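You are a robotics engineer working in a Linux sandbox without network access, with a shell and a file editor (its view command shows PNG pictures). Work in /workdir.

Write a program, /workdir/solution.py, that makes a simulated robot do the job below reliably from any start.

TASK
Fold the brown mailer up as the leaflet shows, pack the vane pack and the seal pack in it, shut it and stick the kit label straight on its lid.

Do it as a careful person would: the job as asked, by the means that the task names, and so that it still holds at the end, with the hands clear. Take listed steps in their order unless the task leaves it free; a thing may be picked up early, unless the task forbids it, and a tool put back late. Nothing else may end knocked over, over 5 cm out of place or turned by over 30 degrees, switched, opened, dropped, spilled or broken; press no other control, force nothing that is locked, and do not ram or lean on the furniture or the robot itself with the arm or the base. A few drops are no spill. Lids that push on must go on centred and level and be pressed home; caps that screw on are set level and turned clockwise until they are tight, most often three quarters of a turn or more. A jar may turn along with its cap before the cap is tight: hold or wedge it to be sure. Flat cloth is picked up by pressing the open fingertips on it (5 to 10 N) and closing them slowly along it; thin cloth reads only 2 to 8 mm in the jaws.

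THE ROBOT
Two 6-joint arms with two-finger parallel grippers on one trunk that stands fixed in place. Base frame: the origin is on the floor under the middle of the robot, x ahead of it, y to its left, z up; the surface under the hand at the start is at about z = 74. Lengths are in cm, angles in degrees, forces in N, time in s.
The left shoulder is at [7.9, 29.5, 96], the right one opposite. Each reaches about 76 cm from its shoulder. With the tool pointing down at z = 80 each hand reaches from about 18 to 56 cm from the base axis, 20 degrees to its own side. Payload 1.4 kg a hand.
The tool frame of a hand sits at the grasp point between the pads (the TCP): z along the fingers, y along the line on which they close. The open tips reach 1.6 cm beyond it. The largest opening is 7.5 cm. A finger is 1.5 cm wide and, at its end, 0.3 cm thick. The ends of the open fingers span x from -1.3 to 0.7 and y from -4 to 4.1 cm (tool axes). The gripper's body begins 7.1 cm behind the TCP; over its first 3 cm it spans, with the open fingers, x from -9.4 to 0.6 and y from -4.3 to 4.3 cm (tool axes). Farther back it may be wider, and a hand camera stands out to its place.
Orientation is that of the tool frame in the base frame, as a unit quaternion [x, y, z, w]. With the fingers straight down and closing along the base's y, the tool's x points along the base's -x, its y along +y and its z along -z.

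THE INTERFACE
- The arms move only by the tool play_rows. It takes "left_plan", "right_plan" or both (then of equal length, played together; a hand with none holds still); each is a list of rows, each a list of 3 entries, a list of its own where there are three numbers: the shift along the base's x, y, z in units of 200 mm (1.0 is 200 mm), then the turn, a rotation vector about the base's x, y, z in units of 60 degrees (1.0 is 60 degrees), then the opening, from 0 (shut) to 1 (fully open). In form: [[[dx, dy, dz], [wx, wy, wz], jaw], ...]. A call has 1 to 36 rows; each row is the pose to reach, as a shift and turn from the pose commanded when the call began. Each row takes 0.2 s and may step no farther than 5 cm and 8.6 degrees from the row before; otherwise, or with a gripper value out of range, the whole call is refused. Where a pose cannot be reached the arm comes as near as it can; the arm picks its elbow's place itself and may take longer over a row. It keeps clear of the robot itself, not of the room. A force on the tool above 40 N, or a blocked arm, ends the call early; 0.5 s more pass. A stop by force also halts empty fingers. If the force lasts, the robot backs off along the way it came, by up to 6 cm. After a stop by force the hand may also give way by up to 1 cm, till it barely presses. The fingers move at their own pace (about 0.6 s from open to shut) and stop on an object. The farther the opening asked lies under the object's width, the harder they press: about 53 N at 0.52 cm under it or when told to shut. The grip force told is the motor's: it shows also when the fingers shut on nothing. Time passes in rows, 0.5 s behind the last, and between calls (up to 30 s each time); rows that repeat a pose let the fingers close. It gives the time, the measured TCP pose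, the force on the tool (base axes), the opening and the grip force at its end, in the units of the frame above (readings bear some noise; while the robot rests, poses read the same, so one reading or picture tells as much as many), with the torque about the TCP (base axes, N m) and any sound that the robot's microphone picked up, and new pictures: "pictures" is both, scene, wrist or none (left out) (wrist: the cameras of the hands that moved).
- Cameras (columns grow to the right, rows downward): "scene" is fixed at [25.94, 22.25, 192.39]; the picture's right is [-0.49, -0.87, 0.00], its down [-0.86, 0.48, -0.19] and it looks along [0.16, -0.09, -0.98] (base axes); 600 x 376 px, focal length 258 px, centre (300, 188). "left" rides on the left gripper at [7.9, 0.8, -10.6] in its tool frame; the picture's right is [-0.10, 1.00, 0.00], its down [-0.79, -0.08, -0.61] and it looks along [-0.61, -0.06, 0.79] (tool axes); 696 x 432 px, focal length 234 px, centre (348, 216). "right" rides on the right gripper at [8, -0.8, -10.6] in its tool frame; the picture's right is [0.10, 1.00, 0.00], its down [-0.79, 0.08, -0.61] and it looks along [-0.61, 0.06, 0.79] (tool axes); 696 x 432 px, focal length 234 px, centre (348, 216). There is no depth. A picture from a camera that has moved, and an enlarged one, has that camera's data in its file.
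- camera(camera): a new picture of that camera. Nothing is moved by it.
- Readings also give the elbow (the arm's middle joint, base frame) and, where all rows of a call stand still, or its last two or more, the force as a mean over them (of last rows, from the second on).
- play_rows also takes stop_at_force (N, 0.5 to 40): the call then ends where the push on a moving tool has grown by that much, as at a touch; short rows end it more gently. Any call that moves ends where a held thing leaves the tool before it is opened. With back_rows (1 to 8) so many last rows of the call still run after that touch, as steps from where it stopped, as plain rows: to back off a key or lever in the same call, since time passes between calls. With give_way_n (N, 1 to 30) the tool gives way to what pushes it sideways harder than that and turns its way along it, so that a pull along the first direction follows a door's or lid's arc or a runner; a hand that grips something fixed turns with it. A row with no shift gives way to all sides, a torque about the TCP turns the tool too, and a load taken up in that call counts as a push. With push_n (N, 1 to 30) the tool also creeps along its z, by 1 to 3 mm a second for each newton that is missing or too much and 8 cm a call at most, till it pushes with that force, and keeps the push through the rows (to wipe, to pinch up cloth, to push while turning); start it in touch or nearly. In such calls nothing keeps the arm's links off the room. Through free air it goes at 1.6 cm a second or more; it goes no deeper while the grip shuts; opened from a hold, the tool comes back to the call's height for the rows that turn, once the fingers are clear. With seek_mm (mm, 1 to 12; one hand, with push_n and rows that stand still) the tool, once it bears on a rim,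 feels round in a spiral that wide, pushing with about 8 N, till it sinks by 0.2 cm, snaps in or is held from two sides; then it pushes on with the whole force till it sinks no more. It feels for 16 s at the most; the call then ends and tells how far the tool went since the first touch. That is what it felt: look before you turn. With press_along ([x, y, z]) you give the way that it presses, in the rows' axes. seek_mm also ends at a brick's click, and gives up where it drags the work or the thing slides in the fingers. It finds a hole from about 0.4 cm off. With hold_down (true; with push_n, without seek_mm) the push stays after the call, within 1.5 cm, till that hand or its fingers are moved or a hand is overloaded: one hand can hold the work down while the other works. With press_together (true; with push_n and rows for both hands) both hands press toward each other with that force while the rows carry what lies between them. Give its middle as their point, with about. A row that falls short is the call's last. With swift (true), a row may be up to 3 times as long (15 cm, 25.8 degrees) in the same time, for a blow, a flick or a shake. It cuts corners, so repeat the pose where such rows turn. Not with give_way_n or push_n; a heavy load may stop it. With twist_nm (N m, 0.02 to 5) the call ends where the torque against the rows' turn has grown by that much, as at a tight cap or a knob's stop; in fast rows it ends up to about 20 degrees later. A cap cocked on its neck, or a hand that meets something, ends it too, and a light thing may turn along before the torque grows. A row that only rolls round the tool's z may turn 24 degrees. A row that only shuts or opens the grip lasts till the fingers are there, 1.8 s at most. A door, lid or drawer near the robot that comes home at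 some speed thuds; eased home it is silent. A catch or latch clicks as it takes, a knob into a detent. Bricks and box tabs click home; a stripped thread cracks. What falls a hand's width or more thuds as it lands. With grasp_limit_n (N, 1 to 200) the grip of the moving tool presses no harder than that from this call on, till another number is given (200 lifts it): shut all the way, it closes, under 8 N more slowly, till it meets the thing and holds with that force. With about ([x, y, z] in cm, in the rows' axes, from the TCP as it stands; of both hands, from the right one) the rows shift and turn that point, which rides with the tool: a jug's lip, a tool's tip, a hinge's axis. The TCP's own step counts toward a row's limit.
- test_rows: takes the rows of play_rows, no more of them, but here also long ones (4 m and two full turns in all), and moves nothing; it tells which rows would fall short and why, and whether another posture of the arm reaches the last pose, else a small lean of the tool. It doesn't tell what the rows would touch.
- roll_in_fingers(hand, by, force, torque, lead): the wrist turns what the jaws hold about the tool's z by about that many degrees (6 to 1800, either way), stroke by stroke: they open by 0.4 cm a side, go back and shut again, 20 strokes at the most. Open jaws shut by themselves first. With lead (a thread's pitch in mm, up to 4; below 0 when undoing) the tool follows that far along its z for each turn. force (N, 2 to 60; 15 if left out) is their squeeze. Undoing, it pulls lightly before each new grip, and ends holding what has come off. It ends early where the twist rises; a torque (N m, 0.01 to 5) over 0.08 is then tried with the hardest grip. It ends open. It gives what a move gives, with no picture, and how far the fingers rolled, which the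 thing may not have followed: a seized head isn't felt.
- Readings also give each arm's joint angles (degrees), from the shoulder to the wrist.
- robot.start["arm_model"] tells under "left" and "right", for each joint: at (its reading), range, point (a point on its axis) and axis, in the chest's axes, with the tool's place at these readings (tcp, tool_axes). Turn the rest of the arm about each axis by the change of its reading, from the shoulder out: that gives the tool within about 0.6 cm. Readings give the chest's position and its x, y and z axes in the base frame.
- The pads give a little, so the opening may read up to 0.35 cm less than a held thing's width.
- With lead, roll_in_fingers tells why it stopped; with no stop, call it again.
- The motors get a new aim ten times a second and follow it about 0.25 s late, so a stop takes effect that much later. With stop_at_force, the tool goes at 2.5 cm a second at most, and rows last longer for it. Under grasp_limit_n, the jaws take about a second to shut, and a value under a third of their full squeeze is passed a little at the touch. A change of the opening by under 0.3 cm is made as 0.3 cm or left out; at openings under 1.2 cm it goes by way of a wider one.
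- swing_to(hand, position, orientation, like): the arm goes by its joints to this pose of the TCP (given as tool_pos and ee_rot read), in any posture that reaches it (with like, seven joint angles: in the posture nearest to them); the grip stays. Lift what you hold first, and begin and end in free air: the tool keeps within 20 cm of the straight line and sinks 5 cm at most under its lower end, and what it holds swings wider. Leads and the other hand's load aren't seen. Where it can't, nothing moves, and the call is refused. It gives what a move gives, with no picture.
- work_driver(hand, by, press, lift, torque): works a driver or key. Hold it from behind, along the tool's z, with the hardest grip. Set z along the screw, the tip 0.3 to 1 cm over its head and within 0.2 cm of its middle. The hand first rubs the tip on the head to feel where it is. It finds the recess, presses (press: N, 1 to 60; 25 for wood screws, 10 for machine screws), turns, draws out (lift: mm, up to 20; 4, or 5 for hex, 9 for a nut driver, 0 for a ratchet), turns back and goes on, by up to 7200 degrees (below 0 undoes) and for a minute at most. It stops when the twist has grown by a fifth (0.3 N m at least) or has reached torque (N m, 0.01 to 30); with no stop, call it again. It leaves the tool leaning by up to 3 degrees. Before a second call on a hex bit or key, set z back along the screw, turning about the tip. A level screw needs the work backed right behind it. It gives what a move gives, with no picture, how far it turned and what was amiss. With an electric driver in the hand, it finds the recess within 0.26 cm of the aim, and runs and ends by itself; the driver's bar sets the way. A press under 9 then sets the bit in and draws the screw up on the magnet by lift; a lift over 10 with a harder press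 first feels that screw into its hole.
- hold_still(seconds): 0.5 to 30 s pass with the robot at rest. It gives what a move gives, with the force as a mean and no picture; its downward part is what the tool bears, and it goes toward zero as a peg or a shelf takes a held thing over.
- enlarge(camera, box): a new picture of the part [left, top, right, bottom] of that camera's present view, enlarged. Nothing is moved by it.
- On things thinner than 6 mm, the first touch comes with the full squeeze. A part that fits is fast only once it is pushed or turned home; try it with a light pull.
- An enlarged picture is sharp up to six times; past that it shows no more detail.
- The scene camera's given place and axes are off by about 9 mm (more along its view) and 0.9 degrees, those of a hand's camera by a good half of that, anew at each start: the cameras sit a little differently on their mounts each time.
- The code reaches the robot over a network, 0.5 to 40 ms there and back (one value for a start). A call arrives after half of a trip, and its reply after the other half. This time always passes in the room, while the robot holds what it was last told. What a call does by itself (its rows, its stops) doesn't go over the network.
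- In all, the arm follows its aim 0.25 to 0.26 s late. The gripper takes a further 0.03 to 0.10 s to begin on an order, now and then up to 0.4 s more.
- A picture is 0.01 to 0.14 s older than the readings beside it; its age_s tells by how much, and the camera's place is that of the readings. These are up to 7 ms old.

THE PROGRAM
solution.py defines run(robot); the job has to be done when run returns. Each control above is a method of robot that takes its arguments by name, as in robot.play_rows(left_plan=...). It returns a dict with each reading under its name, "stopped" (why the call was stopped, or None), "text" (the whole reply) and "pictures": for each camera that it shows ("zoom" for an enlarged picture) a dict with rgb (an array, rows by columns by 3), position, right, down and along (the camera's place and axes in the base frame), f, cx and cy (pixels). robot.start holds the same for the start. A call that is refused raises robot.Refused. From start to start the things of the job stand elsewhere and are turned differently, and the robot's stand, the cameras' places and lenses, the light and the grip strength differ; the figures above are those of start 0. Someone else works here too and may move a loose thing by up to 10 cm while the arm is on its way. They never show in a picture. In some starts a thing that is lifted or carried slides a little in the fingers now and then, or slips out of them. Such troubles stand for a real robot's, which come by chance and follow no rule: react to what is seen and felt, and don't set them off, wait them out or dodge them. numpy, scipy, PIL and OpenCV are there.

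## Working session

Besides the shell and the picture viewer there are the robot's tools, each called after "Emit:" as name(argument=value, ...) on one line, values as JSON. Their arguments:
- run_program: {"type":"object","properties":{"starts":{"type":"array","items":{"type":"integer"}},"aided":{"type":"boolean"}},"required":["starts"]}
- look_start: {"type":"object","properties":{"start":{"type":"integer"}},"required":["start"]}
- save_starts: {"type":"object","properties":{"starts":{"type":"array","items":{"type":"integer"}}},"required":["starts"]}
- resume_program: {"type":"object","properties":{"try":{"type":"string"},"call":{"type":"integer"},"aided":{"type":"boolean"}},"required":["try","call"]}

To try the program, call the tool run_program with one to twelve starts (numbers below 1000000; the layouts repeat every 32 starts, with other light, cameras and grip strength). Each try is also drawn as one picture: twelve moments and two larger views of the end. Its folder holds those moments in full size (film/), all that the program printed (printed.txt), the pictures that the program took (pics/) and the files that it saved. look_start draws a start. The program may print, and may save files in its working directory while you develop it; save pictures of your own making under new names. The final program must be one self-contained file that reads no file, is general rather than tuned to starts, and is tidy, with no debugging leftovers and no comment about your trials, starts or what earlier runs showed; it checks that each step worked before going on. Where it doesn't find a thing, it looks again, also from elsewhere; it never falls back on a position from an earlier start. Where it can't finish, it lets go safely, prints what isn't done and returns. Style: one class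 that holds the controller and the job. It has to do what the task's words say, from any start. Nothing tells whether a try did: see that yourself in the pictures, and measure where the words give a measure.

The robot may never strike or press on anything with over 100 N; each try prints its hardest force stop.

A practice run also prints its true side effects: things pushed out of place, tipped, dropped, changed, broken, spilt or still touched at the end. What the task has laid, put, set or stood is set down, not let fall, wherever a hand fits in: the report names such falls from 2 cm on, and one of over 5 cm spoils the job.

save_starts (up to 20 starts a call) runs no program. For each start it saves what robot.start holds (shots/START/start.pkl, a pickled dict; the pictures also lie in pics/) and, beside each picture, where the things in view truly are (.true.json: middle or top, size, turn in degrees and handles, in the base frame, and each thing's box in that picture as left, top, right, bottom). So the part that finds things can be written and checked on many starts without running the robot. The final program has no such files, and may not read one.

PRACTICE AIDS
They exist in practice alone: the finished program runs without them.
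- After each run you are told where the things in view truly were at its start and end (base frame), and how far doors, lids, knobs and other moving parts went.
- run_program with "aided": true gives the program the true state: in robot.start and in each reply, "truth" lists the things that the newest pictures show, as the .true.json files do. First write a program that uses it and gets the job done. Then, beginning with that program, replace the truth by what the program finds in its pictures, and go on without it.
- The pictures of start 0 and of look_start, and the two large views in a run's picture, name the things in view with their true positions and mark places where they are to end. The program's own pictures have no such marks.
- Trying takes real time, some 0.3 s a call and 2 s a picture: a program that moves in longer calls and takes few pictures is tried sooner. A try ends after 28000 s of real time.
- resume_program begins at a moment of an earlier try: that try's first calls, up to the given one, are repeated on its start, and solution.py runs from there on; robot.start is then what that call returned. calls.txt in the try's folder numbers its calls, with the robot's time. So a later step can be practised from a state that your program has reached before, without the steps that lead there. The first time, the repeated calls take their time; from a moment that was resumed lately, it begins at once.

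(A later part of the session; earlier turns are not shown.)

```bash
cd /workdir; cat src/a_head.py src/b_motion.py
```

```text
"""Fold a roll-end mailer, pack two packs in it, shut it and label it, with two soft arms.

Lengths are in cm, angles in degrees and forces in N. Box axes: x along the front wall, y from the
front wall toward the lid, z up, with the origin on the table under the middle of the bottom.
"""
import re
from collections import namedtuple
from contextlib import suppress
from copy import deepcopy
from functools import partial
from itertools import product

import cv2
import numpy as np
from scipy.ndimage import distance_transform_edt, map_coordinates, minimum_filter
from scipy.sparse.csgraph import dijkstra
from scipy.spatial import KDTree
from scipy.spatial.transform import Rotation

TABLE = 74.0
CARD = 0.3
LID_TOP = 6.7
HANDS = ('left', 'right')
SIDE = {'left': 1, 'right': -1}
OTHER = {'left': 'right', 'right': 'left'}
DOWN = np.diag([-1.0, 1.0, -1.0])
UP = np.array([0.0, 0.0, 1.0])

PACKS = {'seal pack': (7.0, 5.2, 1.7), 'vane pack': (5.8, 4.6, 1.8)}
LABEL = (10.0, 7.6, 7.5)
FEEDER = (12.0, 11.8, 7.5)
ROOM_CORNER, ROOM_SIZE = np.array([0, -70, TABLE]), (90, 145, 40)

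# The arm: links from the shoulder outward, joint limits, stiffness (N m / rad) and the lag by friction.
SHOULDER, UPPER_ARM, FOREARM = (2.0, 0, 0), (0, 0, 26.4), (-6.0, 0, 24.5)
WRIST, GRIPPER = (0, 0, 7.39), (4.39, 0, 16.63)
JOINT_LOW = np.array([-140, -86, 24, -86, -86, -116])
JOINT_HIGH = np.array([140, 116, 173, 86, 86, 116])
STIFFNESS = np.array([80.0, 80, 80, 12, 14, 10])
FRICTION = np.array([0.15, 0.33, 0.2, 0.28, 0.19, 0.21])
USUAL_POSTURE = np.array([0.0, 30, 100, 50, 0, 0])
LONGEST_LEAD = 10.5
JAW_SPAN = 7.5
FINGER_END = 1.6

# Balls (x, y, z, radius; tool axes) that enclose a finger and the rest of a hand.
FINGER_BALLS = np.array([(0, 0, 0.8, 0.8), (-1.2, 0, -2, 1.7), (-3, 0, -5, 2.7)])
HAND_BALLS = np.array([(-2.5, 0, -10, 4.3), (-6.5, 0, -10, 4.3), (8, 0, -10.6, 2.5), (3.5, 0, -12, 2),
                       (-4.4, 0, -16.6, 5)])

# A place for a hand: TCP, tool axes, opening (0 to 1) and the force that the fingertip exerts.
Pose = namedtuple('Pose', 'point axes jaw force')

# A panel of the flat blank: the panel it hangs on, a point of its crease, the direction from the
# crease to its free edge, and its outline.
Panel = namedtuple('Panel', 'parent crease outward outline')


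def blank_panels():
    """The panels of the mailer, each after the one that it hangs on."""
    def both(half):
        return half + [(-x, y) for x, y in half[::-1]]

    panels = {
        'bottom': Panel(None, None, None, both([(9.8, -6.15), (9.8, 6.15)])),
        'front': Panel('bottom', (0, -6.15), (0, -1),
                       both([(0.4, -11.6), (1.1, -12.65), (9.5, -12.65), (9.5, -6.15)])),
        'back': Panel('bottom', (0, 6.15), (0, 1), both([(9.5, 6.15), (9.5, 12.65)])),
        'lid': Panel('back', (0, 12.65), (0, 1), both([(8.7, 12.65), (8.7, 24.6)])),
        'flap': Panel('lid', (0, 24.6), (0, 1), both([(8.2, 24.6), (8.2, 28.2), (7.55, 29.75), (6.0, 30.4)])),
    }
    ear = [(9.5, 6.4), (14.85, 6.4), (15.25, 6.85), (15.25, 10.85), (12.7, 12.2), (9.5, 12.4)]
    wing = [(8.7, 12.85), (9.9, 13.25), (11.4, 14.05), (12.8, 15.6), (14.25, 17.85), (14.25, 21.9), (8.7, 23.9)]
    for side, sign in SIDE.items():
        for name, parent, outline in (
                ('front ear', 'front', [(x, -y) for x, y in ear]),
                ('back ear', 'back', ear),
                ('wing', 'lid', wing),
                ('outer', 'bottom', [(9.8, -6.27), (16.32, -6.27), (16.32, 6.27), (9.8, 6.27)]),
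                ('top', side + ' outer', [(16.32, -5.87), (17, -5.87), (17, 5.87), (16.32, 5.87)]),
                ('inner', side + ' top', [(17, -5.85), (23.3, -5.55), (23.3, 5.55), (17, 5.85)])):
            outline = [(-sign * x, y) for x, y in outline]
            panels[f'{side} {name}'] = Panel(parent, (outline[0][0], 0), (-sign, 0), outline)
    return panels


PANELS = blank_panels()

# Points round the lower and the upper face of each panel, equally many for each.
RIMS = np.array([[np.concatenate([np.linspace((*a, z), (*b, z), 6) for a, b in zip(corners, corners[1:] + corners[:1])])
                  for corners in ((panel.outline + panel.outline[-1:] * 4)[:8] for panel in PANELS.values())]
                 for z in (0, CARD)])

# Where a fingertip can take the card along (right half): near a panel's corner the table rubs least.
FLAT_SPOTS = [(7, -3.5), (7, 3.5), (7.8, 10.7), (7, 14.5), (12.4, 9), (14, -4), (14, 4), (7.8, -10.7), (12.4, -9)]

# How a hand may stand on such a spot: its roll, how far its lean points aside of its shoulder, and that lean.
PRESS_STANCES = [(0, -25, 20), (0, -10, 34), (-35, -10, 34), (0, -60, 25), (-35, 30, 25), (35, 30, 25)]

# The mailer's usual places (x, y, yaw) for the work on its back, on its front and sides, and on its flap.
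BACK_PLACE, FRONT_PLACE, FLAP_PLACE = (37, 0, 0), (41, 0, -90), (43, 5, -90)

# For the front (-1) and back (1) ears: some angles, and at each the hand's roll, its lean outward and to the back.
EAR_POSES = {-1: ((0, 90, 150), (0, 0, 0), (50, 52, 54), (0, -3, 0)),
             1: ((-20, 60, 100, 150), (-10, -10, -10, 0), (54, 52, 45, 30), (-12, -25, -35, -45))}


def turn(x=0.0, y=0.0, z=0.0):
    """The rotation matrix of a rotation vector."""
    return cv2.Rodrigues(np.radians([x, y, z], dtype=float))[0]


def turn_of(matrix):
    """The rotation vector of a rotation matrix."""
    return np.degrees(Rotation.from_matrix(matrix).as_rotvec())


def wrap(angle, period=360):
    return (angle + period / 2) % period - period / 2


def heading(vector):
    return np.degrees(np.arctan2(vector[1], vector[0]))


def polar(angle, length=1.0):
    return length * np.array([np.cos(np.radians(angle)), np.sin(np.radians(angle))])


def tool_axes(roll=0.0, lean=(0, 0)):
    """Fingers down and rolled about the vertical, then the hand's body leant toward (x, y)."""
    return turn(-lean[1], lean[0]) @ turn(z=roll) @ DOWN


class MailerJob:
    """The controller of the two arms, the vision, and the steps of the job."""

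    def __init__(self, robot):
        self.robot = robot
        self.readings = robot.start
        chest = np.array(robot.start['chest position'], float)
        self.mount = {hand: chest + (6, 30 * SIDE[hand], 0) for hand in HANDS}
        # What is estimated from pictures: the box's (x, y, yaw), each crease's angle, the scene camera's
        # error, and for each arm its joint offsets, base shift and camera error, and that camera's tilt when parked.
        self.model = {name: np.zeros(1) for name in PANELS} | {hand + ' parked': np.zeros(3) for hand in HANDS}
        self.model.update(box=np.array([40.0, 0, 0]), scene=np.zeros(6), left=np.zeros(15), right=np.zeros(15))
        self.sent = {hand: self.read_pose(hand) for hand in HANDS}
        self.goal = {hand: Pose(*self.sent[hand], self.opening(hand) / JAW_SPAN, np.zeros(3)) for hand in HANDS}
        self.slack = {hand: np.zeros(6) for hand in HANDS}
        self.sag = {hand: np.zeros(6) for hand in HANDS}
        self.aim = {hand: self.read_posture(hand) for hand in HANDS}
        self.edges = self.edge_samples()
        self.surface = self.surface_samples()
        # The cameras, the one first that sees the work from above: a low scene camera leaves that to the left hand.
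        sight = np.subtract(robot.start['pictures']['scene']['position'], (40, 5, TABLE))
        self.cameras = ('scene', *HANDS) if sight[2] > 1.9 * np.hypot(*sight[:2]) else ('left', 'scene', 'right')
        self.spread = {}
        self.things = {}
        self.backdrop = np.zeros(ROOM_SIZE[:2], bool)
        self.brink = 0.0
        self.rehearsal = None
        self.clicks = 0
        self.put_back = None
        self.overview = self.last_look = None
        self.adrift = False
        self.undone = 'finding the things'
        self.troubles = (RuntimeError, ValueError, robot.Refused)
        self.balance = {}
        self.map_room()

    # ------------------------------------------------------------------ kinematics

    def forward(self, hand, joints):
        """The TCP and tool axes of a posture, and a point and the axis of each joint."""
        swivel = turn(z=joints[0])
        upper, fore, link = (swivel @ turn(y=pitch) for pitch in np.cumsum(joints[1:4]))
        shoulder = self.mount[hand] + swivel @ SHOULDER
        elbow = shoulder + upper @ UPPER_ARM
        wrist = elbow + fore @ FOREARM
        centre = wrist + link @ WRIST
        axes = link @ turn(x=joints[4]) @ turn(z=joints[5])
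        pivots = np.array([self.mount[hand], shoulder, elbow, wrist, centre, centre])
        spindles = np.array([UP, swivel[:, 1], swivel[:, 1], swivel[:, 1], link[:, 0], axes[:, 2]])
        return centre + axes @ GRIPPER, axes, pivots, spindles

    def inverse(self, hand, point, axes):
        """The posture that puts the tool at a pose; the arm is stretched if that is too far."""
        centre = point - axes @ GRIPPER - self.mount[hand]
        swivel = heading(centre)
        local = turn(z=-swivel) @ axes
        pitch = heading((local[2, 2], local[0, 2])) % 360
        swing = -np.degrees(np.arcsin(np.clip(local[1, 2], -1, 1)))
        roll = heading((turn(y=pitch) @ turn(x=swing)).T @ local[:, 0])
        wrist = np.array([centre[2], np.hypot(*centre[:2]) - SHOULDER[0]]) - polar(pitch, WRIST[2])
        upper, fore = np.linalg.norm(UPPER_ARM), np.linalg.norm(FOREARM)
        bend = np.degrees(np.arccos(np.clip((wrist @ wrist - upper ** 2 - fore ** 2) / (2 * upper * fore), -1, 1)))
        shoulder = heading(wrist) - heading(polar(bend, fore) + (upper, 0))
        elbow = bend - heading((FOREARM[2], FOREARM[0]))
        return np.array([swivel, shoulder, elbow, pitch - shoulder - elbow, swing, roll])

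    def base_shift(self, hand):
        """The shift of an arm's base that goes with its estimated joint offsets."""
        offsets, shift = self.model[hand][:6], self.model[hand][6:9]
        return shift + self.forward(hand, USUAL_POSTURE)[0] - self.forward(hand, USUAL_POSTURE + offsets)[0]

    def true_pose(self, hand, joints):
        """Where the tool truly is when the motors read a posture."""
        point, axes = self.forward(hand, joints + self.model[hand][:6])[:2]
        return point + self.base_shift(hand), axes

    def posture(self, hand, pose):
        """The joint aims that put the tool truly at a pose while the fingertip exerts its force."""
        joints = self.inverse(hand, pose.point - self.base_shift(hand), pose.axes)
        point, axes, pivots, spindles = self.forward(hand, joints)
        levers = np.cross(spindles, point + FINGER_END * axes[:, 2] - pivots)
        give = levers @ pose.force / 100 / STIFFNESS
        return joints - self.model[hand][:6] + np.degrees(give) / max(np.linalg.norm(give @ levers) / LONGEST_LEAD, 1)

    def margin(self, hand, pose):
        """How many degrees the nearest joint stays off its limit at a pose; below 0 is out of reach."""
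        joints = self.posture(hand, pose)
        return min((joints - JOINT_LOW).min(), (JOINT_HIGH - joints).min())

    def balls(self, hand, pose):
        """The centres and radii of balls that enclose a hand, its wrist motor and its forearm at a pose."""
        spread = np.array([0, pose.jaw * JAW_SPAN / 2, 0, 0])
        balls = np.vstack([FINGER_BALLS + spread, FINGER_BALLS - spread, HAND_BALLS])
        pivots, spindles = self.forward(hand, self.inverse(hand, pose.point, pose.axes))[2:]
        motor, forearm = pivots[4] - 6.3 * spindles[4], np.linspace(pivots[3], pivots[2], 4)[:3]
        return np.vstack([pose.point + balls[:, :3] @ pose.axes.T, motor, forearm]), np.r_[balls[:, 3], 3.8, [4.5] * 3]

    @staticmethod
    def gap(first, second):
        """The room between two sets of balls."""
        return (np.linalg.norm(first[0][:, None] - second[0], axis=2) - first[1][:, None] - second[1]).min()

    def ease(self, hand, pose):
        """How well a pose can be taken, in cm.

        That is the least of its joint margin / 3, its room to other things and, where it bears on the
        table, how far it keeps off the table's edge.
        """
        tip = self.tip_of(pose)
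        footing = tip[0] - self.brink if tip[2] < TABLE + 1 or pose.force[2] < -5 else np.inf
        centres, radii = self.balls(hand, pose)
        room = np.minimum(self.room_at(centres), self.room_at(centres + np.clip(pose.force * (0.4, 0.4, 0), -2, 2)))
        return min(self.margin(hand, pose) / 3, (room - radii).min(), footing)

    # ------------------------------------------------------------------ readings and poses

    def read_pose(self, hand):
        return (np.array(self.readings[hand + '_tool_pos'], float),
                Rotation.from_quat(self.readings[hand + '_ee_rot']).as_matrix())

    def read_posture(self, hand):
        return self.inverse(hand, *self.read_pose(hand))

    def opening(self, hand):
        return self.readings[hand + '_grip_width']

    def fingertip(self, hand):
        """The true place of the point midway between the ends of the fingers."""
        point, axes = self.true_pose(hand, self.read_posture(hand))
        return point + FINGER_END * axes[:, 2]

    def box_frame(self):
        x, y, yaw = self.model['box']
        return np.array([x, y, TABLE]), turn(z=yaw)

    def in_box(self, point):
        origin, axes = self.box_frame()
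        return (point - origin) @ axes

    @staticmethod
    def pose(tip, axes, jaw=0.0, force=(0, 0, 0), on=(0, 0)):
        """The pose that brings the point `on` (tool x, y) at the fingers' end to `tip`."""
        return Pose(np.asarray(tip, float) - axes @ (*on, FINGER_END), axes, jaw, np.asarray(force, float))

    @staticmethod
    def tip_of(pose):
        return pose.point + FINGER_END * pose.axes[:, 2]

    def box_pose(self, tip, roll=0.0, lean=(0, 0), jaw=0.0, force=(0, 0, 0), on=(0, 0)):
        """A pose given in the box's axes."""
        origin, axes = self.box_frame()
        return self.pose(origin + axes @ tip, axes @ tool_axes(roll, lean), jaw, axes @ force, on)

    def carried(self, pose, box):
        """The pose that lies as this one does to the box, once the box is at (x, y, yaw)."""
        origin, axes = self.box_frame()
        spin = turn(z=box[2]) @ axes.T
        return Pose((*box[:2], TABLE) + spin @ (pose.point - origin), spin @ pose.axes, pose.jaw, spin @ pose.force)

    @staticmethod
    def shifted(pose, shift):
        """The pose moved by a shift, and exerting no force."""
        return pose._replace(point=pose.point + shift, force=np.zeros(3))

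    @staticmethod
    def between(start, end, share):
        """The pose that lies a share of the way from one pose to another."""
        point, _, jaw, force = (first + share * (last - first) for first, last in zip(start, end))
        return Pose(point, turn(*share * turn_of(end.axes @ start.axes.T)) @ start.axes, jaw, force)

    # ------------------------------------------------------------------ motion

    def move(self, step=3.0, dwell=0, **paths):
        """Lead one or both hands along straight lines through lists of poses, `step` cm a row at most."""
        paths = {hand: [path] if isinstance(path, Pose) else path for hand, path in paths.items()}
        if self.rehearsal is not None:
            self.rehearsal += [(hand, pose) for hand, path in paths.items() for pose in path]
            self.goal.update({hand: path[-1] for hand, path in paths.items()})
            return
        rows = {hand: [self.goal[hand]] for hand in paths}
        for index in range(max(map(len, paths.values()))):
            legs = {hand: (rows[hand][-1], path[min(index, len(path) - 1)]) for hand, path in paths.items()}
            count = max(max(np.linalg.norm(end.point - start.point) / step,
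                            np.linalg.norm(turn_of(end.axes @ start.axes.T)) / min(7.0, 3 + 3 * step),
                            np.linalg.norm(end.force - start.force) / (3 + 4 * step),
                            1) for start, end in legs.values())
            for share in np.linspace(0, 1, int(np.ceil(count - 1e-6)) + 1)[1:]:
                for hand, leg in legs.items():
                    rows[hand].append(self.between(*leg, share))
        self.play({hand: poses[1:] + poses[-1:] * dwell for hand, poses in rows.items()})

    def play(self, rows, **options):
        """Send true poses to the motors, in as many calls as they need."""
        if min(self.margin(hand, poses[-1]) for hand, poses in rows.items()) < -4:
            raise RuntimeError('a pose is out of reach')
        aims = {hand: [self.motor_aim(hand, pose) for pose in poses] for hand, poses in rows.items()}
        while any(aims.values()):
            aims = self.spaced(aims)
            plans = {hand: [[((point - self.sent[hand][0]) / 20).tolist(),
                             (turn_of(axes @ self.sent[hand][1].T) / 60).tolist(), float(np.clip(jaw, 0, 1))]
                            for point, axes, jaw in aims[hand][:36]] for hand in aims}
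            count = min(next((index for index, row in enumerate(plan) if np.linalg.norm(row[1]) > 2.7), len(plan))
                        for plan in plans.values())
            self.take(self.robot.play_rows(**{hand + '_plan': plan[:count] for hand, plan in plans.items()}, **options))
            stop = self.readings['stopped']
            short = re.search(r'out of reach.*?row (\d+)(?:.*?by ([\d.]+) cm and ([\d.]+))?', self.readings['text'])
            count = int(short[1]) if short else count
            self.sent.update({hand: aims[hand][count - 1][:2] for hand in aims})
            if stop:
                self.sent = {hand: self.read_pose(hand) for hand in HANDS}
            self.adrift |= bool(stop or short)
            if stop and 'left the tool' in stop:
                count = max(int(re.search(r'row (\d+)', stop)[1]) - 1, 0)
            elif stop or (short and (float(short[2] or 9) > 2.5 or float(short[3]) > 8)):
                self.goal = {hand: Pose(*self.true_pose(hand, self.read_posture(hand)), pose.jaw, np.zeros(3))
                             for hand, pose in self.goal.items()}
                raise RuntimeError('a move has been ' + ('stopped' if stop else 'out of reach'))
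            aims = {hand: aims[hand][count:] for hand in aims}
        self.goal.update({hand: poses[-1] for hand, poses in rows.items()})

    def motor_aim(self, hand, pose):
        """What to command next for a pose: each joint is led by its friction, in the way that it moves."""
        joints = self.posture(hand, pose) + self.sag[hand]
        self.slack[hand] = np.clip(self.slack[hand] + 2 * (joints - self.aim[hand]), -FRICTION, FRICTION)
        self.aim[hand] = joints
        return *self.forward(hand, np.clip(joints + self.slack[hand], JOINT_LOW, JOINT_HIGH))[:2], pose.jaw

    def trim(self, *hands):
        """In free air, make up for what the joints' readings still lack."""
        if self.rehearsal is not None:
            return
        self.wait(0.5)
        for hand in hands:
            lack = self.posture(hand, self.goal[hand]) - self.read_posture(hand)
            self.sag[hand] = np.clip(self.sag[hand] + lack, -1, 1)
        self.move(dwell=1, **{hand: self.goal[hand] for hand in hands})

    def spaced(self, aims):
        """The same aims, with rows put in wherever one would step too far."""
        rows = {hand: [(*self.sent[hand], self.goal[hand].jaw)] for hand in aims}
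        for ends in zip(*aims.values()):
            legs = [(rows[hand][-1], end, turn_of(end[1] @ rows[hand][-1][1].T)) for hand, end in zip(aims, ends)]
            count = 1 + int(max(max(np.linalg.norm(end[0] - start[0]) / 4.8, np.linalg.norm(swing) / 8.3)
                                for start, end, swing in legs))
            for share in np.arange(1, count + 1) / count:
                for hand, (start, end, swing) in zip(aims, legs):
                    rows[hand].append((start[0] + share * (end[0] - start[0]),
                                       turn(*share * swing) @ start[1], end[2]))
        return {hand: poses[1:] for hand, poses in rows.items()}

    def wait(self, seconds):
        if self.rehearsal is None:
            self.take(self.robot.hold_still(seconds=seconds))

    def take(self, reply):
        """Keep the readings of a reply, and count the clicks that it tells of."""
        self.readings = reply
        self.clicks += sum(line.count('click') for line in reply['text'].splitlines() if line.startswith('heard'))

    def route(self, hand, start, end, other, load=0.0):
        """The cost and the poses of the best way through free air; `other` is the other hand's balls.

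        The way runs by the joints between places near its two ends. `load` is the radius of a held thing.
        """
        def retreats(pose):
            shifts = [UP * height for height in (4, 10, 18, 27)] + [-pose.axes[:, 2] * way for way in (6, 14)]
            away = polar(heading(pose.point - card.data[card.data[:, 2].argsort()[-200:]].mean(0)), 8)
            return [self.shifted(pose, shift) for shift in shifts + [(*away, 3)]]

        card = KDTree(self.card_points())
        stops = [self.shifted(start, 0), end, self.home(hand)] + retreats(start) + retreats(end)
        postures = [np.clip(self.posture(hand, stop), JOINT_LOW + 2, JOINT_HIGH - 2) for stop in stops]

        def leg(first, last):
            count = 1 + int(max(np.linalg.norm(stops[last].point - stops[first].point) / 3.5,
                                np.abs(postures[last] - postures[first]).max() / 12))
            jaw = max(start.jaw, end.jaw) if first and last != 1 else stops[int(first > 0)].jaw
            return [Pose(*self.true_pose(hand, joints), jaw, np.zeros(3))
                    for joints in np.linspace(postures[first], postures[last], count + 1)[1:]]

        def toll(pose):
            centres, radii = self.balls(hand, pose)
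            centres, radii = np.vstack([centres, pose.point]), np.r_[radii, load]
            room = np.min([self.room_at(centres), card.query(centres)[0] - 1.5, centres[:, 2] - TABLE + 1.5], 0)
            return 1 + max(3 - min((room - radii).min(), self.gap((centres, radii), other) - 3), 0) ** 3

        costs = np.array([[np.linalg.norm(last.point - first.point) / 4 + 1 for last in stops] for first in stops])
        legs = {}
        while True:
            lengths, before = dijkstra(costs, indices=0, return_predecessors=True)
            way = [1]
            while way[0]:
                way.insert(0, before[way[0]])
            pairs = list(zip(way, way[1:]))
            if all(pair in legs for pair in pairs):
                path = [start] + [pose for pair in pairs for pose in legs[pair]][:-1]
                return lengths[1], path[1:] + [self.between(path[-1], end, share) for share in (0.55, 0.85, 1)]
            for pair in set(pairs) - set(legs):
                legs[pair] = leg(*pair)
                costs[pair] = 1 + sum(map(toll, legs[pair]))

    def travel(self, load=0.0, **ends):
        """Bring one or both hands to poses in free air, clear of each other and of all things."""
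        if self.rehearsal is not None:
            self.move(**ends)
            return
        options = []
        for order in dict.fromkeys((tuple(ends), tuple(ends)[::-1])):
            places, paths, total = dict(self.goal), {}, 0
            for hand in order:
                other = OTHER[hand]
                cost, paths[hand] = self.route(hand, places[hand], ends[hand], self.balls(other, places[other]), load)
                places[hand], total = ends[hand], total + cost
            options.append((total, paths))
        paths = min(options, key=lambda option: option[0])[1]
        self.sag.update({hand: np.zeros(6) for hand in ends})
        ways = {hand: [self.goal[hand]] + paths.get(hand, []) for hand in HANDS}
        gaps = [self.gap(*(self.balls(hand, ways[hand][:count + 1][-1]) for hand in HANDS))
                for count in range(1 + max(map(len, paths.values())))]
        if min(gaps) >= min(gaps[0], gaps[-1], 6):
            self.move(step=4.5, **paths)
        else:
            for hand, path in paths.items():
                self.move(step=4.5, **{hand: path})

    def home(self, hand):
        """The pose in which a hand is out of the way of the work, and sees it from the side."""
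        return self.pose((29, 42 * SIDE[hand], TABLE + 21), tool_axes(0, (-18, 27 * SIDE[hand])), self.goal[hand].jaw)

    def lookout(self, hand):
        """The pose from which a hand watches the work."""
        above = self.pose((38, 6, TABLE + 33), tool_axes(25, (-10, 29)), 1.0)
        return above if hand == self.cameras[0] else self.home(hand)

    def park(self, *hands):
        self.travel(**{hand: self.lookout(hand) for hand in hands or HANDS})

    def withdraw(self, hand, distance):
        """Draw a hand back along its fingers."""
        pose = self.goal[hand]
        self.move(step=2, **{hand: [self.shifted(pose, 0), self.shifted(pose, -distance * pose.axes[:, 2])]})

    def check(self, condition, trouble):
        """Break off the present step unless a condition holds."""
        if not condition and self.rehearsal is None:
            raise RuntimeError(trouble)

    def pinch(self, hand, name):
        """Shut the jaws on a panel."""
        self.move(dwell=4, **{hand: self.goal[hand]._replace(jaw=0.0)})
        self.note('pinch ' + name, hand, cam=None)
        self.check(0.1 < self.opening(hand) < 1, f'the jaws have missed the {name}')
```

```bash
cd /workdir; cat src/c_vision.py src/d_things.py
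```

```text
    # ------------------------------------------------------------------ cameras

    def picture(self, camera, around=None, width=60.0):
        """A new picture; the scene camera's is enlarged to span `width` cm about the point `around`, if given."""
        if camera in HANDS:
            self.wait(0.5)
        if camera in HANDS or around is None:
            return self.prepared(camera, self.robot.camera(camera=camera)['pictures'][camera])
        picture = self.overview = self.overview or self.picture('scene')
        size = np.array(picture['rgb'].shape[1::-1])
        (middle,), (depth,) = self.project(picture, [around])
        half = size / 2 * np.clip(picture['f'] * width / depth / size[1], 1 / 6, 1)
        middle = np.clip(middle, half, size - half)
        reply = self.robot.enlarge(camera=camera, box=[int(round(v)) for v in (*middle - half, *middle + half)])
        return self.prepared(camera, reply['pictures']['zoom'])

    def prepared(self, camera, picture):
        """The picture with what the fits need: its source, the hand's reading, and how brown it is."""
        colour = cv2.GaussianBlur(picture['rgb'].astype(np.float32) * self.balance.get(camera, 1), (0, 0), 0.8)
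        parked = camera in HANDS and np.allclose(self.goal[camera].point, self.lookout(camera).point)
        return dict(picture, camera=camera, colour=colour, light=colour.mean(2), brown=colour[..., 0] - colour[..., 2],
                    hand=self.read_pose(camera) if camera in HANDS else None,
                    tilt=camera + ' parked' if parked else None)

    def balance_colours(self):
        """Find each camera's colour cast: the gains that make the table grey in its first picture."""
        for camera in self.cameras:
            picture = self.prepared(camera, self.robot.start['pictures'][camera])
            view = self.top_view(picture, (24, -50), (38, 110), 1).reshape(-1, 3)
            view = view[view.any(1)]
            table = np.median(view[view.mean(1) >= np.percentile(view.mean(1), 60)], 0)
            self.balance[camera] = table.mean() / table

    def camera_pose(self, picture):
        """The corrected place and axes (right, down, along) of the camera that took a picture."""
        place = np.array(picture['position'], float)
        axes = np.column_stack([picture['right'], picture['down'], picture['along']])
        error = self.model[picture['camera']][-6:]
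        if picture['hand']:
            hand, (read_point, read_axes) = picture['camera'], picture['hand']
            point, true_axes = self.true_pose(hand, self.inverse(hand, read_point, read_axes))
            place, axes = point + true_axes @ read_axes.T @ (place - read_point), true_axes @ read_axes.T @ axes
        return place + axes @ error[:3], axes @ turn(*error[3:] + self.model.get(picture['tilt'], 0))

    def project(self, picture, points, camera=None):
        """The pixels and depths of points."""
        place, axes = camera or self.camera_pose(picture)
        local = (np.asarray(points, float) - place) @ axes
        depth = local[..., 2]
        return local[..., :2] / np.maximum(depth, 0.5)[..., None] * picture['f'] + (picture['cx'], picture['cy']), depth

    @staticmethod
    def sample(image, pixels):
        return map_coordinates(image, [pixels[..., 1] - 0.5, pixels[..., 0] - 0.5], order=1, mode='nearest')

    def top_view(self, picture, corner, size, scale, height=0.0):
        """The picture laid on a plane: rows run along x and columns along y, `scale` to the cm.

        `height` is that of a level plane over the table, or a function of x and y.
        """
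        x, y = np.meshgrid(*(corner[i] + np.arange(int(size[i] * scale)) / scale for i in (0, 1)), indexing='ij')
        z = height(x, y) if callable(height) else np.full_like(x, height)
        pixels, depth = self.project(picture, np.stack([x, y, TABLE + z], -1))
        pixels = np.where(depth[..., None] > 1, pixels - 0.5, -9).astype(np.float32)
        return cv2.remap(picture['colour'], pixels[..., 0], pixels[..., 1], cv2.INTER_LINEAR)

    # ------------------------------------------------------------------ the model of the mailer

    @staticmethod
    def edge_samples():
        """Points along the edges of all panels, with the edges' directions and the panels' numbers."""
        points, directions, owners = [], [], []
        for number, panel in enumerate(PANELS.values()):
            corners = np.array([(x, y, 0.0) for x, y in panel.outline])
            for start, end in zip(corners, np.roll(corners, -1, 0)):
                length = np.linalg.norm(end - start)
                for along in np.arange(0.4, length - 0.3, 0.6):
                    points.append(start + (end - start) * along / length)
                    directions.append((end - start) / length)
                    owners.append(number)
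        return np.array(points), np.array(directions), np.array(owners)

    @staticmethod
    def surface_samples():
        """Points all over the panels, with the panels' numbers."""
        grid = np.stack(np.meshgrid(np.arange(-23.2, 23.3, 1.16), np.arange(-12.4, 30.4, 1.18)), -1).reshape(-1, 2)
        samples = [(x, y, CARD / 2, number) for number, panel in enumerate(PANELS.values()) for x, y in grid
                   if cv2.pointPolygonTest(np.float32(panel.outline), (x, y), False) >= 0]
        return np.array(samples)[:, :3], np.array(samples)[:, 3].astype(int)

    def panel_frames(self):
        """For each panel the rotation and the shift that take it from the flat blank to its place."""
        frames = {}
        for name, panel in PANELS.items():
            if panel.parent is None:
                frames[name] = self.box_frame()[::-1]
                continue
            axes, shift = frames[panel.parent]
            fold = turn(*self.model[name][0] * np.array([panel.outward[1], -panel.outward[0], 0]))
            crease = np.array([*panel.crease, CARD / 2])
            frames[name] = axes @ fold, shift + axes @ (crease - fold @ crease)
        return np.array([frame[0] for frame in frames.values()]), np.array([frame[1] for frame in frames.values()])

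    @staticmethod
    def placed(frames, points, owners):
        return np.einsum('nij,nj->ni', frames[0][owners], points) + frames[1][owners]

    def faces(self):
        """Points round both faces of each panel, in the base frame."""
        axes, shifts = self.panel_frames()
        return (RIMS @ axes.transpose(0, 2, 1) + shifts[:, None]).reshape(-1, *RIMS.shape[2:])

    def silhouette(self, picture, camera=None):
        """The part of a picture that the model covers."""
        mask = np.zeros(picture['light'].shape, np.uint8)
        pixels, depths = self.project(picture, self.faces(), camera)
        for rim, ahead in zip(np.round((pixels - 0.5) * 8).astype(np.int32), depths > 1):
            if ahead.any():
                cv2.fillPoly(mask, [rim[ahead]], 1, shift=3)
        return mask

    def outline_matches(self, picture, reach):
        """Points of the model's silhouette, each with the nearest edge from brown to not brown within `reach` cm."""
        points, directions, owners = self.edges
        frames, camera, mask = self.panel_frames(), self.camera_pose(picture), self.silhouette(picture)
        under, over, ahead = (self.project(picture, self.placed(frames, points + shift, owners), camera)
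                              for shift in (0, CARD * UP, 0.05 * directions))
        normal = (ahead[0] - under[0])[:, ::-1] * (1, -1)
        normal /= np.linalg.norm(normal, axis=1, keepdims=True) + 1e-9
        middle, thick = (under[0] + over[0]) / 2, ((over[0] - under[0]) * normal).sum(1)
        probe = normal * (2.5 + np.abs(thick) / 2)[:, None]
        outward = self.sample(mask, middle - probe).astype(int) - self.sample(mask, middle + probe)
        size = np.array(mask.shape[::-1])
        keep = (outward != 0) & (under[1] > 2) & (middle > 4).all(1) & (middle < size - 4).all(1)
        upper = (thick * outward > 0)[keep, None]
        normal, depth = (normal * outward[:, None])[keep], under[1][keep]
        pixels = np.where(upper, over[0][keep], under[0][keep])
        scale = picture['f'] / depth
        steps = np.linspace(-1, 1, 41) * np.clip(reach * scale, 2.5, 60)[:, None]
        line = pixels[:, None] + steps[..., None] * normal[:, None]
        gap = normal[:, None] * np.maximum(1.5, steps[:, -1:] / 12)[..., None]
        inside, outside = self.sample(picture['brown'], line - gap), self.sample(picture['brown'], line + gap)
        light = self.sample(picture['light'], line + 2 * gap)
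        drop = (inside - outside) * (outside < 0.6 * inside) * (light > 0.3 * np.median(picture['light']))
        best = (drop * (1 - 0.4 * np.linspace(-1, 1, 41) ** 2)).argmax(1)
        peak = drop[np.arange(len(best)), best]
        weight = np.maximum(drop - 0.6 * peak[:, None], 0) * (np.abs(np.arange(41) - best[:, None]) < 12) + 1e-9
        offset = (weight * steps).sum(1) / weight.sum(1)
        found = peak > 9
        return dict(points=(points[keep] + upper * CARD * UP)[found], owners=owners[keep][found],
                    seen=(pixels + offset[:, None] * normal)[found], normal=normal[found], scale=scale[found])

    def fit(self, pictures, free, reaches):
        """Adjust the parts of the model named in `free`, each with its spread, to the outlines in the pictures."""
        spread = np.concatenate([np.broadcast_to(value, self.model[name].shape) for name, value in free.items()])
        prior = np.concatenate([self.model[name] for name in free])
        cuts = np.cumsum([len(self.model[name]) for name in free])[:-1]

        def misses(change):
            self.model.update(zip(free, np.split(prior + change * spread, cuts)))
            frames = self.panel_frames()
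            return np.concatenate([
                ((self.project(picture, self.placed(frames, match['points'], match['owners']))[0] - match['seen'])
                 * match['normal']).sum(1) / match['scale'] for picture, match in zip(pictures, matches)])

        change = np.zeros(len(prior))
        for reach in reaches:
            matches = [self.outline_matches(picture, reach) for picture in pictures]
            miss = misses(change)
            slopes = np.column_stack([misses(change + nudge) - miss for nudge in 1e-3 * np.eye(len(prior))]) / 1e-3
            step = np.zeros(len(prior))
            for tolerance in reach * np.array([0.6, 0.4, 0.3, 0.2, 0.2, 0.2]):
                weight = (1 + ((miss + slopes @ step) / tolerance) ** 2) ** -1.5 / (0.25 + 0.3 * reach) ** 2
                step = -np.linalg.solve(slopes.T @ (slopes * weight[:, None]) + np.eye(len(prior)),
                                        slopes.T @ (weight * miss) + change)
            change += step
            misses(change)

    def search_box(self, picture, yaws):
        """Put the model, folded as it is, where it covers the brown of a picture best; return the share."""
        corner, size = np.array([-10, -70]), (110, 140)
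        votes = self.votes(self.top_view(picture, corner, size, 1))
        camera, (x, y, _) = self.camera_pose(picture)[0], self.model['box']
        results = []
        for yaw in yaws:
            self.model['box'] = np.array([x, y, yaw])
            mask = np.zeros((73, 73), np.uint8)
            for corners in self.faces():
                shadow = camera + (corners - camera) * (camera[2] - TABLE) / (camera[2] - corners[:, 2:])
                cv2.fillPoly(mask, [np.round((shadow[:, 1::-1] - (y, x) + 36) * 8).astype(np.int32)], 1, shift=3)
            template = 2.0 * mask - cv2.dilate(mask, np.ones((5, 5), np.uint8))
            scores = cv2.matchTemplate(np.pad(votes, 36), template.astype(np.float32), cv2.TM_CCORR)
            best = np.unravel_index(scores.argmax(), scores.shape)
            results.append((scores.max() / np.abs(template).sum(), *(corner + best), yaw))
        share, *box = max(results)
        self.model['box'] = np.array(box, float)
        return share

    def find_blank(self):
        """Find the flat blank, and return a scene picture of it."""
        shares = (self.search_box(self.picture(camera), range(-180, 180, 4)) for camera in ('scene', *HANDS))
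        self.check(any(share > 0.45 for share in shares), 'the blank is not to be seen')
        picture = self.picture('scene', self.box_frame()[0] + self.box_frame()[1] @ (0, 7, 0), 62)
        self.fit([picture], {'box': (3, 3, 5)}, (2.5, 1.2, 0.6))
        return picture

    def calibrate(self):
        """Estimate the errors of both arms and all cameras from pictures of the blank; return whether it lay still."""
        arm = np.r_[1, 1.5, 2, 4, 2, 2, [0.7] * 3, [0.4] * 3, [0.4] * 3]
        free = {'box': 3, 'scene': np.r_[0.6, 0.6, 1.0, [0.6] * 3], 'left': arm, 'right': arm}
        self.model.update({name: np.zeros_like(self.model[name]) for name in (*self.cameras, 'left parked')})
        pictures = [self.find_blank()]
        middle = self.box_frame()[0] + self.box_frame()[1] @ (0, 5, 0)
        x, y = np.clip(middle[:2], (34, -6), (40, 6))
        for ahead, aside, height, roll, lean in ((-6, 17, 24, -25, (0, 0)), (-3, 13, 14, -85, (0, 0)),
                                                 (0, 12, 13, 0, (0, 40)), (4, 13, 13, -20, (-30, 10)),
                                                 (-2, 13, 14, 45, (0, 0)), (-2, 20, 13, -60, (5, -15))):
            self.travel(**{hand: self.pose((x + ahead, y + side * aside, TABLE + height),
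                                           tool_axes(side * roll, (lean[0], side * lean[1])), 1.0)
                           for hand, side in SIDE.items()})
            pictures += [self.picture(hand) for hand in HANDS]
            if len(pictures) == 3:
                self.fit(pictures, free, (5, 4, 3, 2, 1, 0.5))
        self.fit(pictures, free, (2, 1.2, 0.8, 0.5, 0.3))
        self.park()
        if self.cameras[0] == 'left':
            self.fit([self.picture('left')], {'left parked': 1.5}, (2, 1.2, 0.8, 0.5))
        self.fit(pictures[:1], {'box': (2, 2, 5)}, (1.0, 0.5))
        before = self.model['box']
        self.locate(self.picture('scene', middle, 62))
        return np.linalg.norm((self.model['box'] - before) * (1, 1, 0.3)) < 0.6

    @staticmethod
    def votes(colour):
        """1 where an image is brown, -1 where it is clearly not, and 0 where it is too dark to tell."""
        light = colour.mean(2)
        brown = colour[..., 0] - colour[..., 2] > 0.16 * light + 3
        return np.where(brown, 1, -1.0 * (light > 0.5 * np.median(light))).astype(np.float32)

    def pixels_per_cm(self, picture):
        return picture['f'] / np.linalg.norm(self.camera_pose(picture)[0] - self.box_frame()[0] - 5 * UP)

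    def judge(self, pictures):
        """A function that tells how many cm2 more of brown than of other things the model covers in the pictures."""
        views = []
        for picture in pictures:
            votes, scale = self.votes(picture['colour']), self.pixels_per_cm(picture)
            doubt = np.ones((2 * round((0.7 if picture['hand'] else 0.3) * scale) + 1,) * 2, np.uint8)
            sure = cv2.erode(votes, doubt) == cv2.dilate(votes, doubt)
            views.append((picture, self.camera_pose(picture), votes * sure / np.float32(scale ** 2)))
        return lambda: sum(cv2.mean(votes, mask)[0] * cv2.countNonZero(mask) for votes, mask in
                           ((votes, self.silhouette(picture, camera)) for picture, camera, votes in views))

    def search_panels(self, agreement):
        """Turn the loose panel that explains the pictures clearly better at another angle; return whether one does."""
        options = [(agreement() + 4, '', 0)]
        for name in (name for name, spread in self.spread.items() if spread > 1):
            old = self.angle(name)
            for angle in (angle for angle in range(-50, 131, 10) if abs(angle - old) > 7):
                self.model[name][0] = angle
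                if self.faces()[..., 2].min() > TABLE - 0.7:
                    options.append((agreement() - 0.06 * abs(angle - old), name, angle))
            self.model[name][0] = old
        _, name, angle = max(options)
        if name:
            print('scan', name, self.angle(name).round(), angle, round(max(options)[0] - options[0][0], 1))  # debug
            self.creased(name, angle)
        return bool(name)

    def locate(self, picture):
        """Fit the box's place to a picture from above, also if it is far from where it should be."""
        agreement, options = self.judge([picture]), []
        for bonus in (8, 0):
            if not bonus:
                self.search_box(picture, self.model['box'][2] + np.arange(-48, 49, 4))
            self.fit([picture], {'box': (2, 2, 5)}, (2.5, 1.2, 0.6))
            options.append((agreement() + bonus, *self.model['box']))
        self.model['box'] = np.array(max(options)[1:])

    def look(self):
        """Park the hands, and find from above and from both sides where the mailer is and how it is folded."""
        if self.rehearsal is not None:
            return
        self.park()
        middle = self.box_frame()[0]
        pictures = [self.picture(camera, middle, 66) for camera in self.cameras]
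        if self.adrift:
            self.sent = {hand: self.forward(hand, self.read_posture(hand) + self.slack[hand])[:2] for hand in HANDS}
            self.adrift = False
        free = {'box': (2, 2, 5), 'left parked': 0.4, 'right parked': 0.4}
        for rounds_left in range(5, -1, -1):
            self.locate(pictures[0])
            self.fit(pictures, self.spread | free, (1.5, 1.0, 0.5, 0.3))
            if not rounds_left or not self.search_panels(self.judge(pictures)):
                break
        scene = pictures[self.cameras.index('scene')]
        self.last_look = middle, (self.votes(scene['colour']) > 0) | self.silhouette(scene)
        self.pictures = pictures  # debug

    def has_moved(self):
        """Whether brown shows where there was none at the last look; each look is compared only once."""
        if self.rehearsal is not None or not self.last_look:
            return False
        (middle, brown), self.last_look = self.last_look, None
        picture = self.picture('scene', middle, 66)
        scale = self.pixels_per_cm(picture)
        stray = (self.votes(picture['colour']) > 0) & (distance_transform_edt(brown == 0) > 0.6 * scale)
        stray = cv2.morphologyEx(stray.astype(np.uint8), cv2.MORPH_OPEN, np.ones((3, 3), np.uint8))
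        print('stray', round(stray.sum() / scale ** 2, 1))  # debug
        return stray.sum() > 8 * scale ** 2

    def approach(self, **ends):
        """Travel to poses at the mailer, and make sure that it is still where it was."""
        self.travel(**ends)
        self.check(not self.has_moved(), 'the mailer has been moved')

    # ------------------------------------------------------------------ the other things

    def find_rectangle(self, picture, around, span, size, shade):
        """The (x, y, yaw) of the rectangle whose four edges show best in a `shade` of the picture, and how well.

        `size` is its length, width and height over the table; `span` is the side of the square searched.
        """
        middle, yaws = np.array(around[:2], float), np.arange(0, 180, 5)
        for scale, side in ((2.5, span + size[0]), (10, 1.3 * size[0] + 2)):
            corner = middle - side / 2
            view = shade(self.top_view(picture, corner, (side, side), scale, size[2]))
            view = cv2.morphologyEx(view, cv2.MORPH_CLOSE, np.ones((2 * int(0.25 * scale) + 3,) * 2, np.uint8))
            view = cv2.GaussianBlur(view, (0, 0), max(0.8, 0.12 * scale))
            slopes = np.stack(np.gradient(view), -1) * scale
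            slopes /= np.hypot(np.linalg.norm(slopes, axis=2, keepdims=True), 0.25)
            half = int(0.7 * size[0] * scale)
            results = []
            for yaw in yaws:
                edges = []
                for quarter in range(4):
                    normal, along = polar(yaw + 90 * quarter), polar(yaw + 90 * quarter + 90)
                    ends = [half + scale * (normal * size[quarter % 2] / 2 + along * end * size[1 - quarter % 2])
                            for end in (-0.42, 0.42)]
                    line = np.zeros((2 * half + 1,) * 2, np.uint8)
                    cv2.line(line, *(np.round(end[::-1] * 16).astype(int) for end in ends), 255, 1, cv2.LINE_AA, 4)
                    inward = -slopes @ normal - 0.5 * np.abs(slopes @ along)
                    edges.append(cv2.filter2D(inward, -1, line / line.sum()))
                scores = (np.min(edges, 0) + np.mean(edges, 0)) / 2
                best = np.unravel_index(scores.argmax(), scores.shape)
                results.append((scores.max(), *(corner + np.array(best) / scale), yaw))
            score, x, y, yaw = max(results)
            middle, yaws = np.array([x, y]), yaw + np.arange(-5, 5.1, 0.5)
        return np.array([x, y, yaw]), score

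    @staticmethod
    def whiteness(view):
        return np.log(view[..., 0] + 20)

    @staticmethod
    def paleness(view):
        """Whiteness that also tells white in the shade from the greenish table."""
        return np.log(view + 20) @ np.float32([3, -4, 2])

    @staticmethod
    def blueness(view):
        return np.clip((view[..., 2] - view[..., 0]) / 150, 0.1, None)

    def light_beyond(self, picture, place):
        """How light it is beyond the end of the label that lies ahead: the feeder there is darker than the table."""
        patch = np.array([(x, y, LABEL[2]) for x in (6.5, 7.5, 8.5) for y in range(-4, 5)])
        points = (*place[:2], TABLE) + patch @ turn(z=place[2]).T
        return np.percentile(self.sample(picture['light'], self.project(picture, points)[0]), 75)

    def spot(self, name, picture, around, span):
        """Note where a pack or the label lies, if it shows in the picture; return whether it does."""
        shade = {'vane pack': self.blueness, 'seal pack': self.paleness, 'label': self.whiteness}[name]
        place, score = self.find_rectangle(picture, around, span, PACKS.get(name, LABEL), shade)
        if score < 0.5:
            return False
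        if name == 'label':
            ahead, behind = (self.light_beyond(picture, place + (0, 0, flip)) for flip in (0, 180))
            print('ends', ahead, behind)  # debug
            if min(ahead, behind) > 0.75 * max(ahead, behind):
                return False
            place[2] = wrap(place[2] + 180 * (behind < ahead))
        self.things[name] = place
        self.map_room()
        return True

    def find(self, name):
        """Find a pack or the label: from above, and if need be with a hand's camera from several places."""
        hand = 'right' if name == 'label' else 'left'
        side = SIDE[hand]
        middle = np.array([44, 28 * side, TABLE])
        if self.spot(name, self.picture('scene', middle, 76), middle, 66):
            return
        for x, y, roll in ((27, 22, 20), (29, 46, -20), (40, 28, 0), (30, 34, 60)):
            self.travel(**{hand: self.pose((x, y * side, TABLE + 22), tool_axes(roll * side, (-10, 0)), 1.0)})
            if any(self.spot(name, picture, middle, 66)
                   for picture in (self.picture('scene', middle, 76), self.picture(hand))):
                return
        raise RuntimeError(f'the {name} is not to be seen')

    def find_backdrop(self):
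        """Mark what stands along the back of the table: all that lies behind the first edge seen there."""
        picture = self.picture('scene')
        masked = dict(picture, colour=self.silhouette(picture).astype(np.float32))
        view, known = (self.top_view(source, ROOM_CORNER, ROOM_SIZE, 1) for source in (picture, masked))
        edges = np.linalg.norm(np.gradient(view, axis=0), axis=2) > 0.07 * np.median(view)
        cells = np.moveaxis(np.indices(ROOM_SIZE[:2]), 0, -1) + ROOM_CORNER[:2]
        edges &= (distance_transform_edt(known < 0.5) > 2.5) & (cells[..., 0] > 56)
        for name, place in self.things.items():
            middle = place[:2] + polar(place[2], 3.3 * (name == 'label'))
            edges &= np.linalg.norm(cells - middle, axis=2) > (7 if name in PACKS else 13)
        edges = cv2.morphologyEx(edges.astype(np.uint8), cv2.MORPH_OPEN, np.ones((1, 3), np.uint8))
        self.backdrop = (np.cumsum(edges, 0) > 0) & (np.abs(cells[..., 1]) < 45)
        self.map_room()

    def find_brink(self):
        """Find the table's near edge: the farthest long dark line across the work with light table beyond it."""
        lengths = 0
        for camera in self.cameras:
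            view = self.top_view(self.picture(camera), (12, -66), (28, 132), 4)
            light, card = view.mean(2), cv2.dilate(np.uint8(self.votes(view) > 0), np.ones((9, 9), np.uint8))
            beyond = np.minimum(light[4:-4], light[8:])
            line = (light[:-8] < 0.92 * beyond) & (light[:-8] > 0) & (beyond > 0.5 * np.percentile(light, 90))
            line = cv2.dilate(np.uint8(line & (card[:-8] == 0)), np.ones((2, 3), np.uint8))
            lengths += cv2.morphologyEx(line, cv2.MORPH_OPEN, np.ones((1, 49), np.uint8)).sum(1) / 4
        self.brink = 12 + np.flatnonzero(lengths > 26).max(initial=0) / 4
        print('brink', self.brink, lengths.max())  # debug

    def map_room(self):
        """Work out, for each cubic centimetre over the table, how far it is from all but the mailer."""
        cells = np.moveaxis(np.indices(ROOM_SIZE), 0, -1) + (*ROOM_CORNER[:2], 0)
        x, y, z = np.moveaxis(cells, -1, 0)
        trunk = (np.abs(y) <= 42) & (((x <= 7) & (z <= 25)) | ((x <= 17) & (z >= 6) & (z <= 17)))
        taken = self.backdrop[..., None] | trunk
        for name, place in self.things.items():
            local = (cells - (*place[:2], 0)) @ turn(z=place[2])
            blocks = [(0, PACKS[name])] if name in PACKS else [(0, LABEL), (3.3, FEEDER)]
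            for ahead, size in blocks:
                taken |= (np.abs(local - (ahead, 0, 0)) <= np.array(size) * (0.5, 0.5, 1) + 0.3).all(-1)
        self.room = distance_transform_edt(~taken) - distance_transform_edt(taken)

    def room_at(self, points):
        return map_coordinates(self.room, np.moveaxis(points - ROOM_CORNER, -1, 0), order=1, mode='nearest')

    def survey(self):
        """Find all things on the table."""
        self.balance_colours()
        self.park()
        self.check(any(self.calibrate() for _ in range(4)), 'the blank does not lie still')
        for name in (*PACKS, 'label'):
            self.find(name)
        self.park()
        self.find_backdrop()
        self.find_brink()

    def forget(self, name):
        """Take a thing off the map of the room, and return where it lay."""
        place = self.things.pop(name)
        self.map_room()
        return place
```

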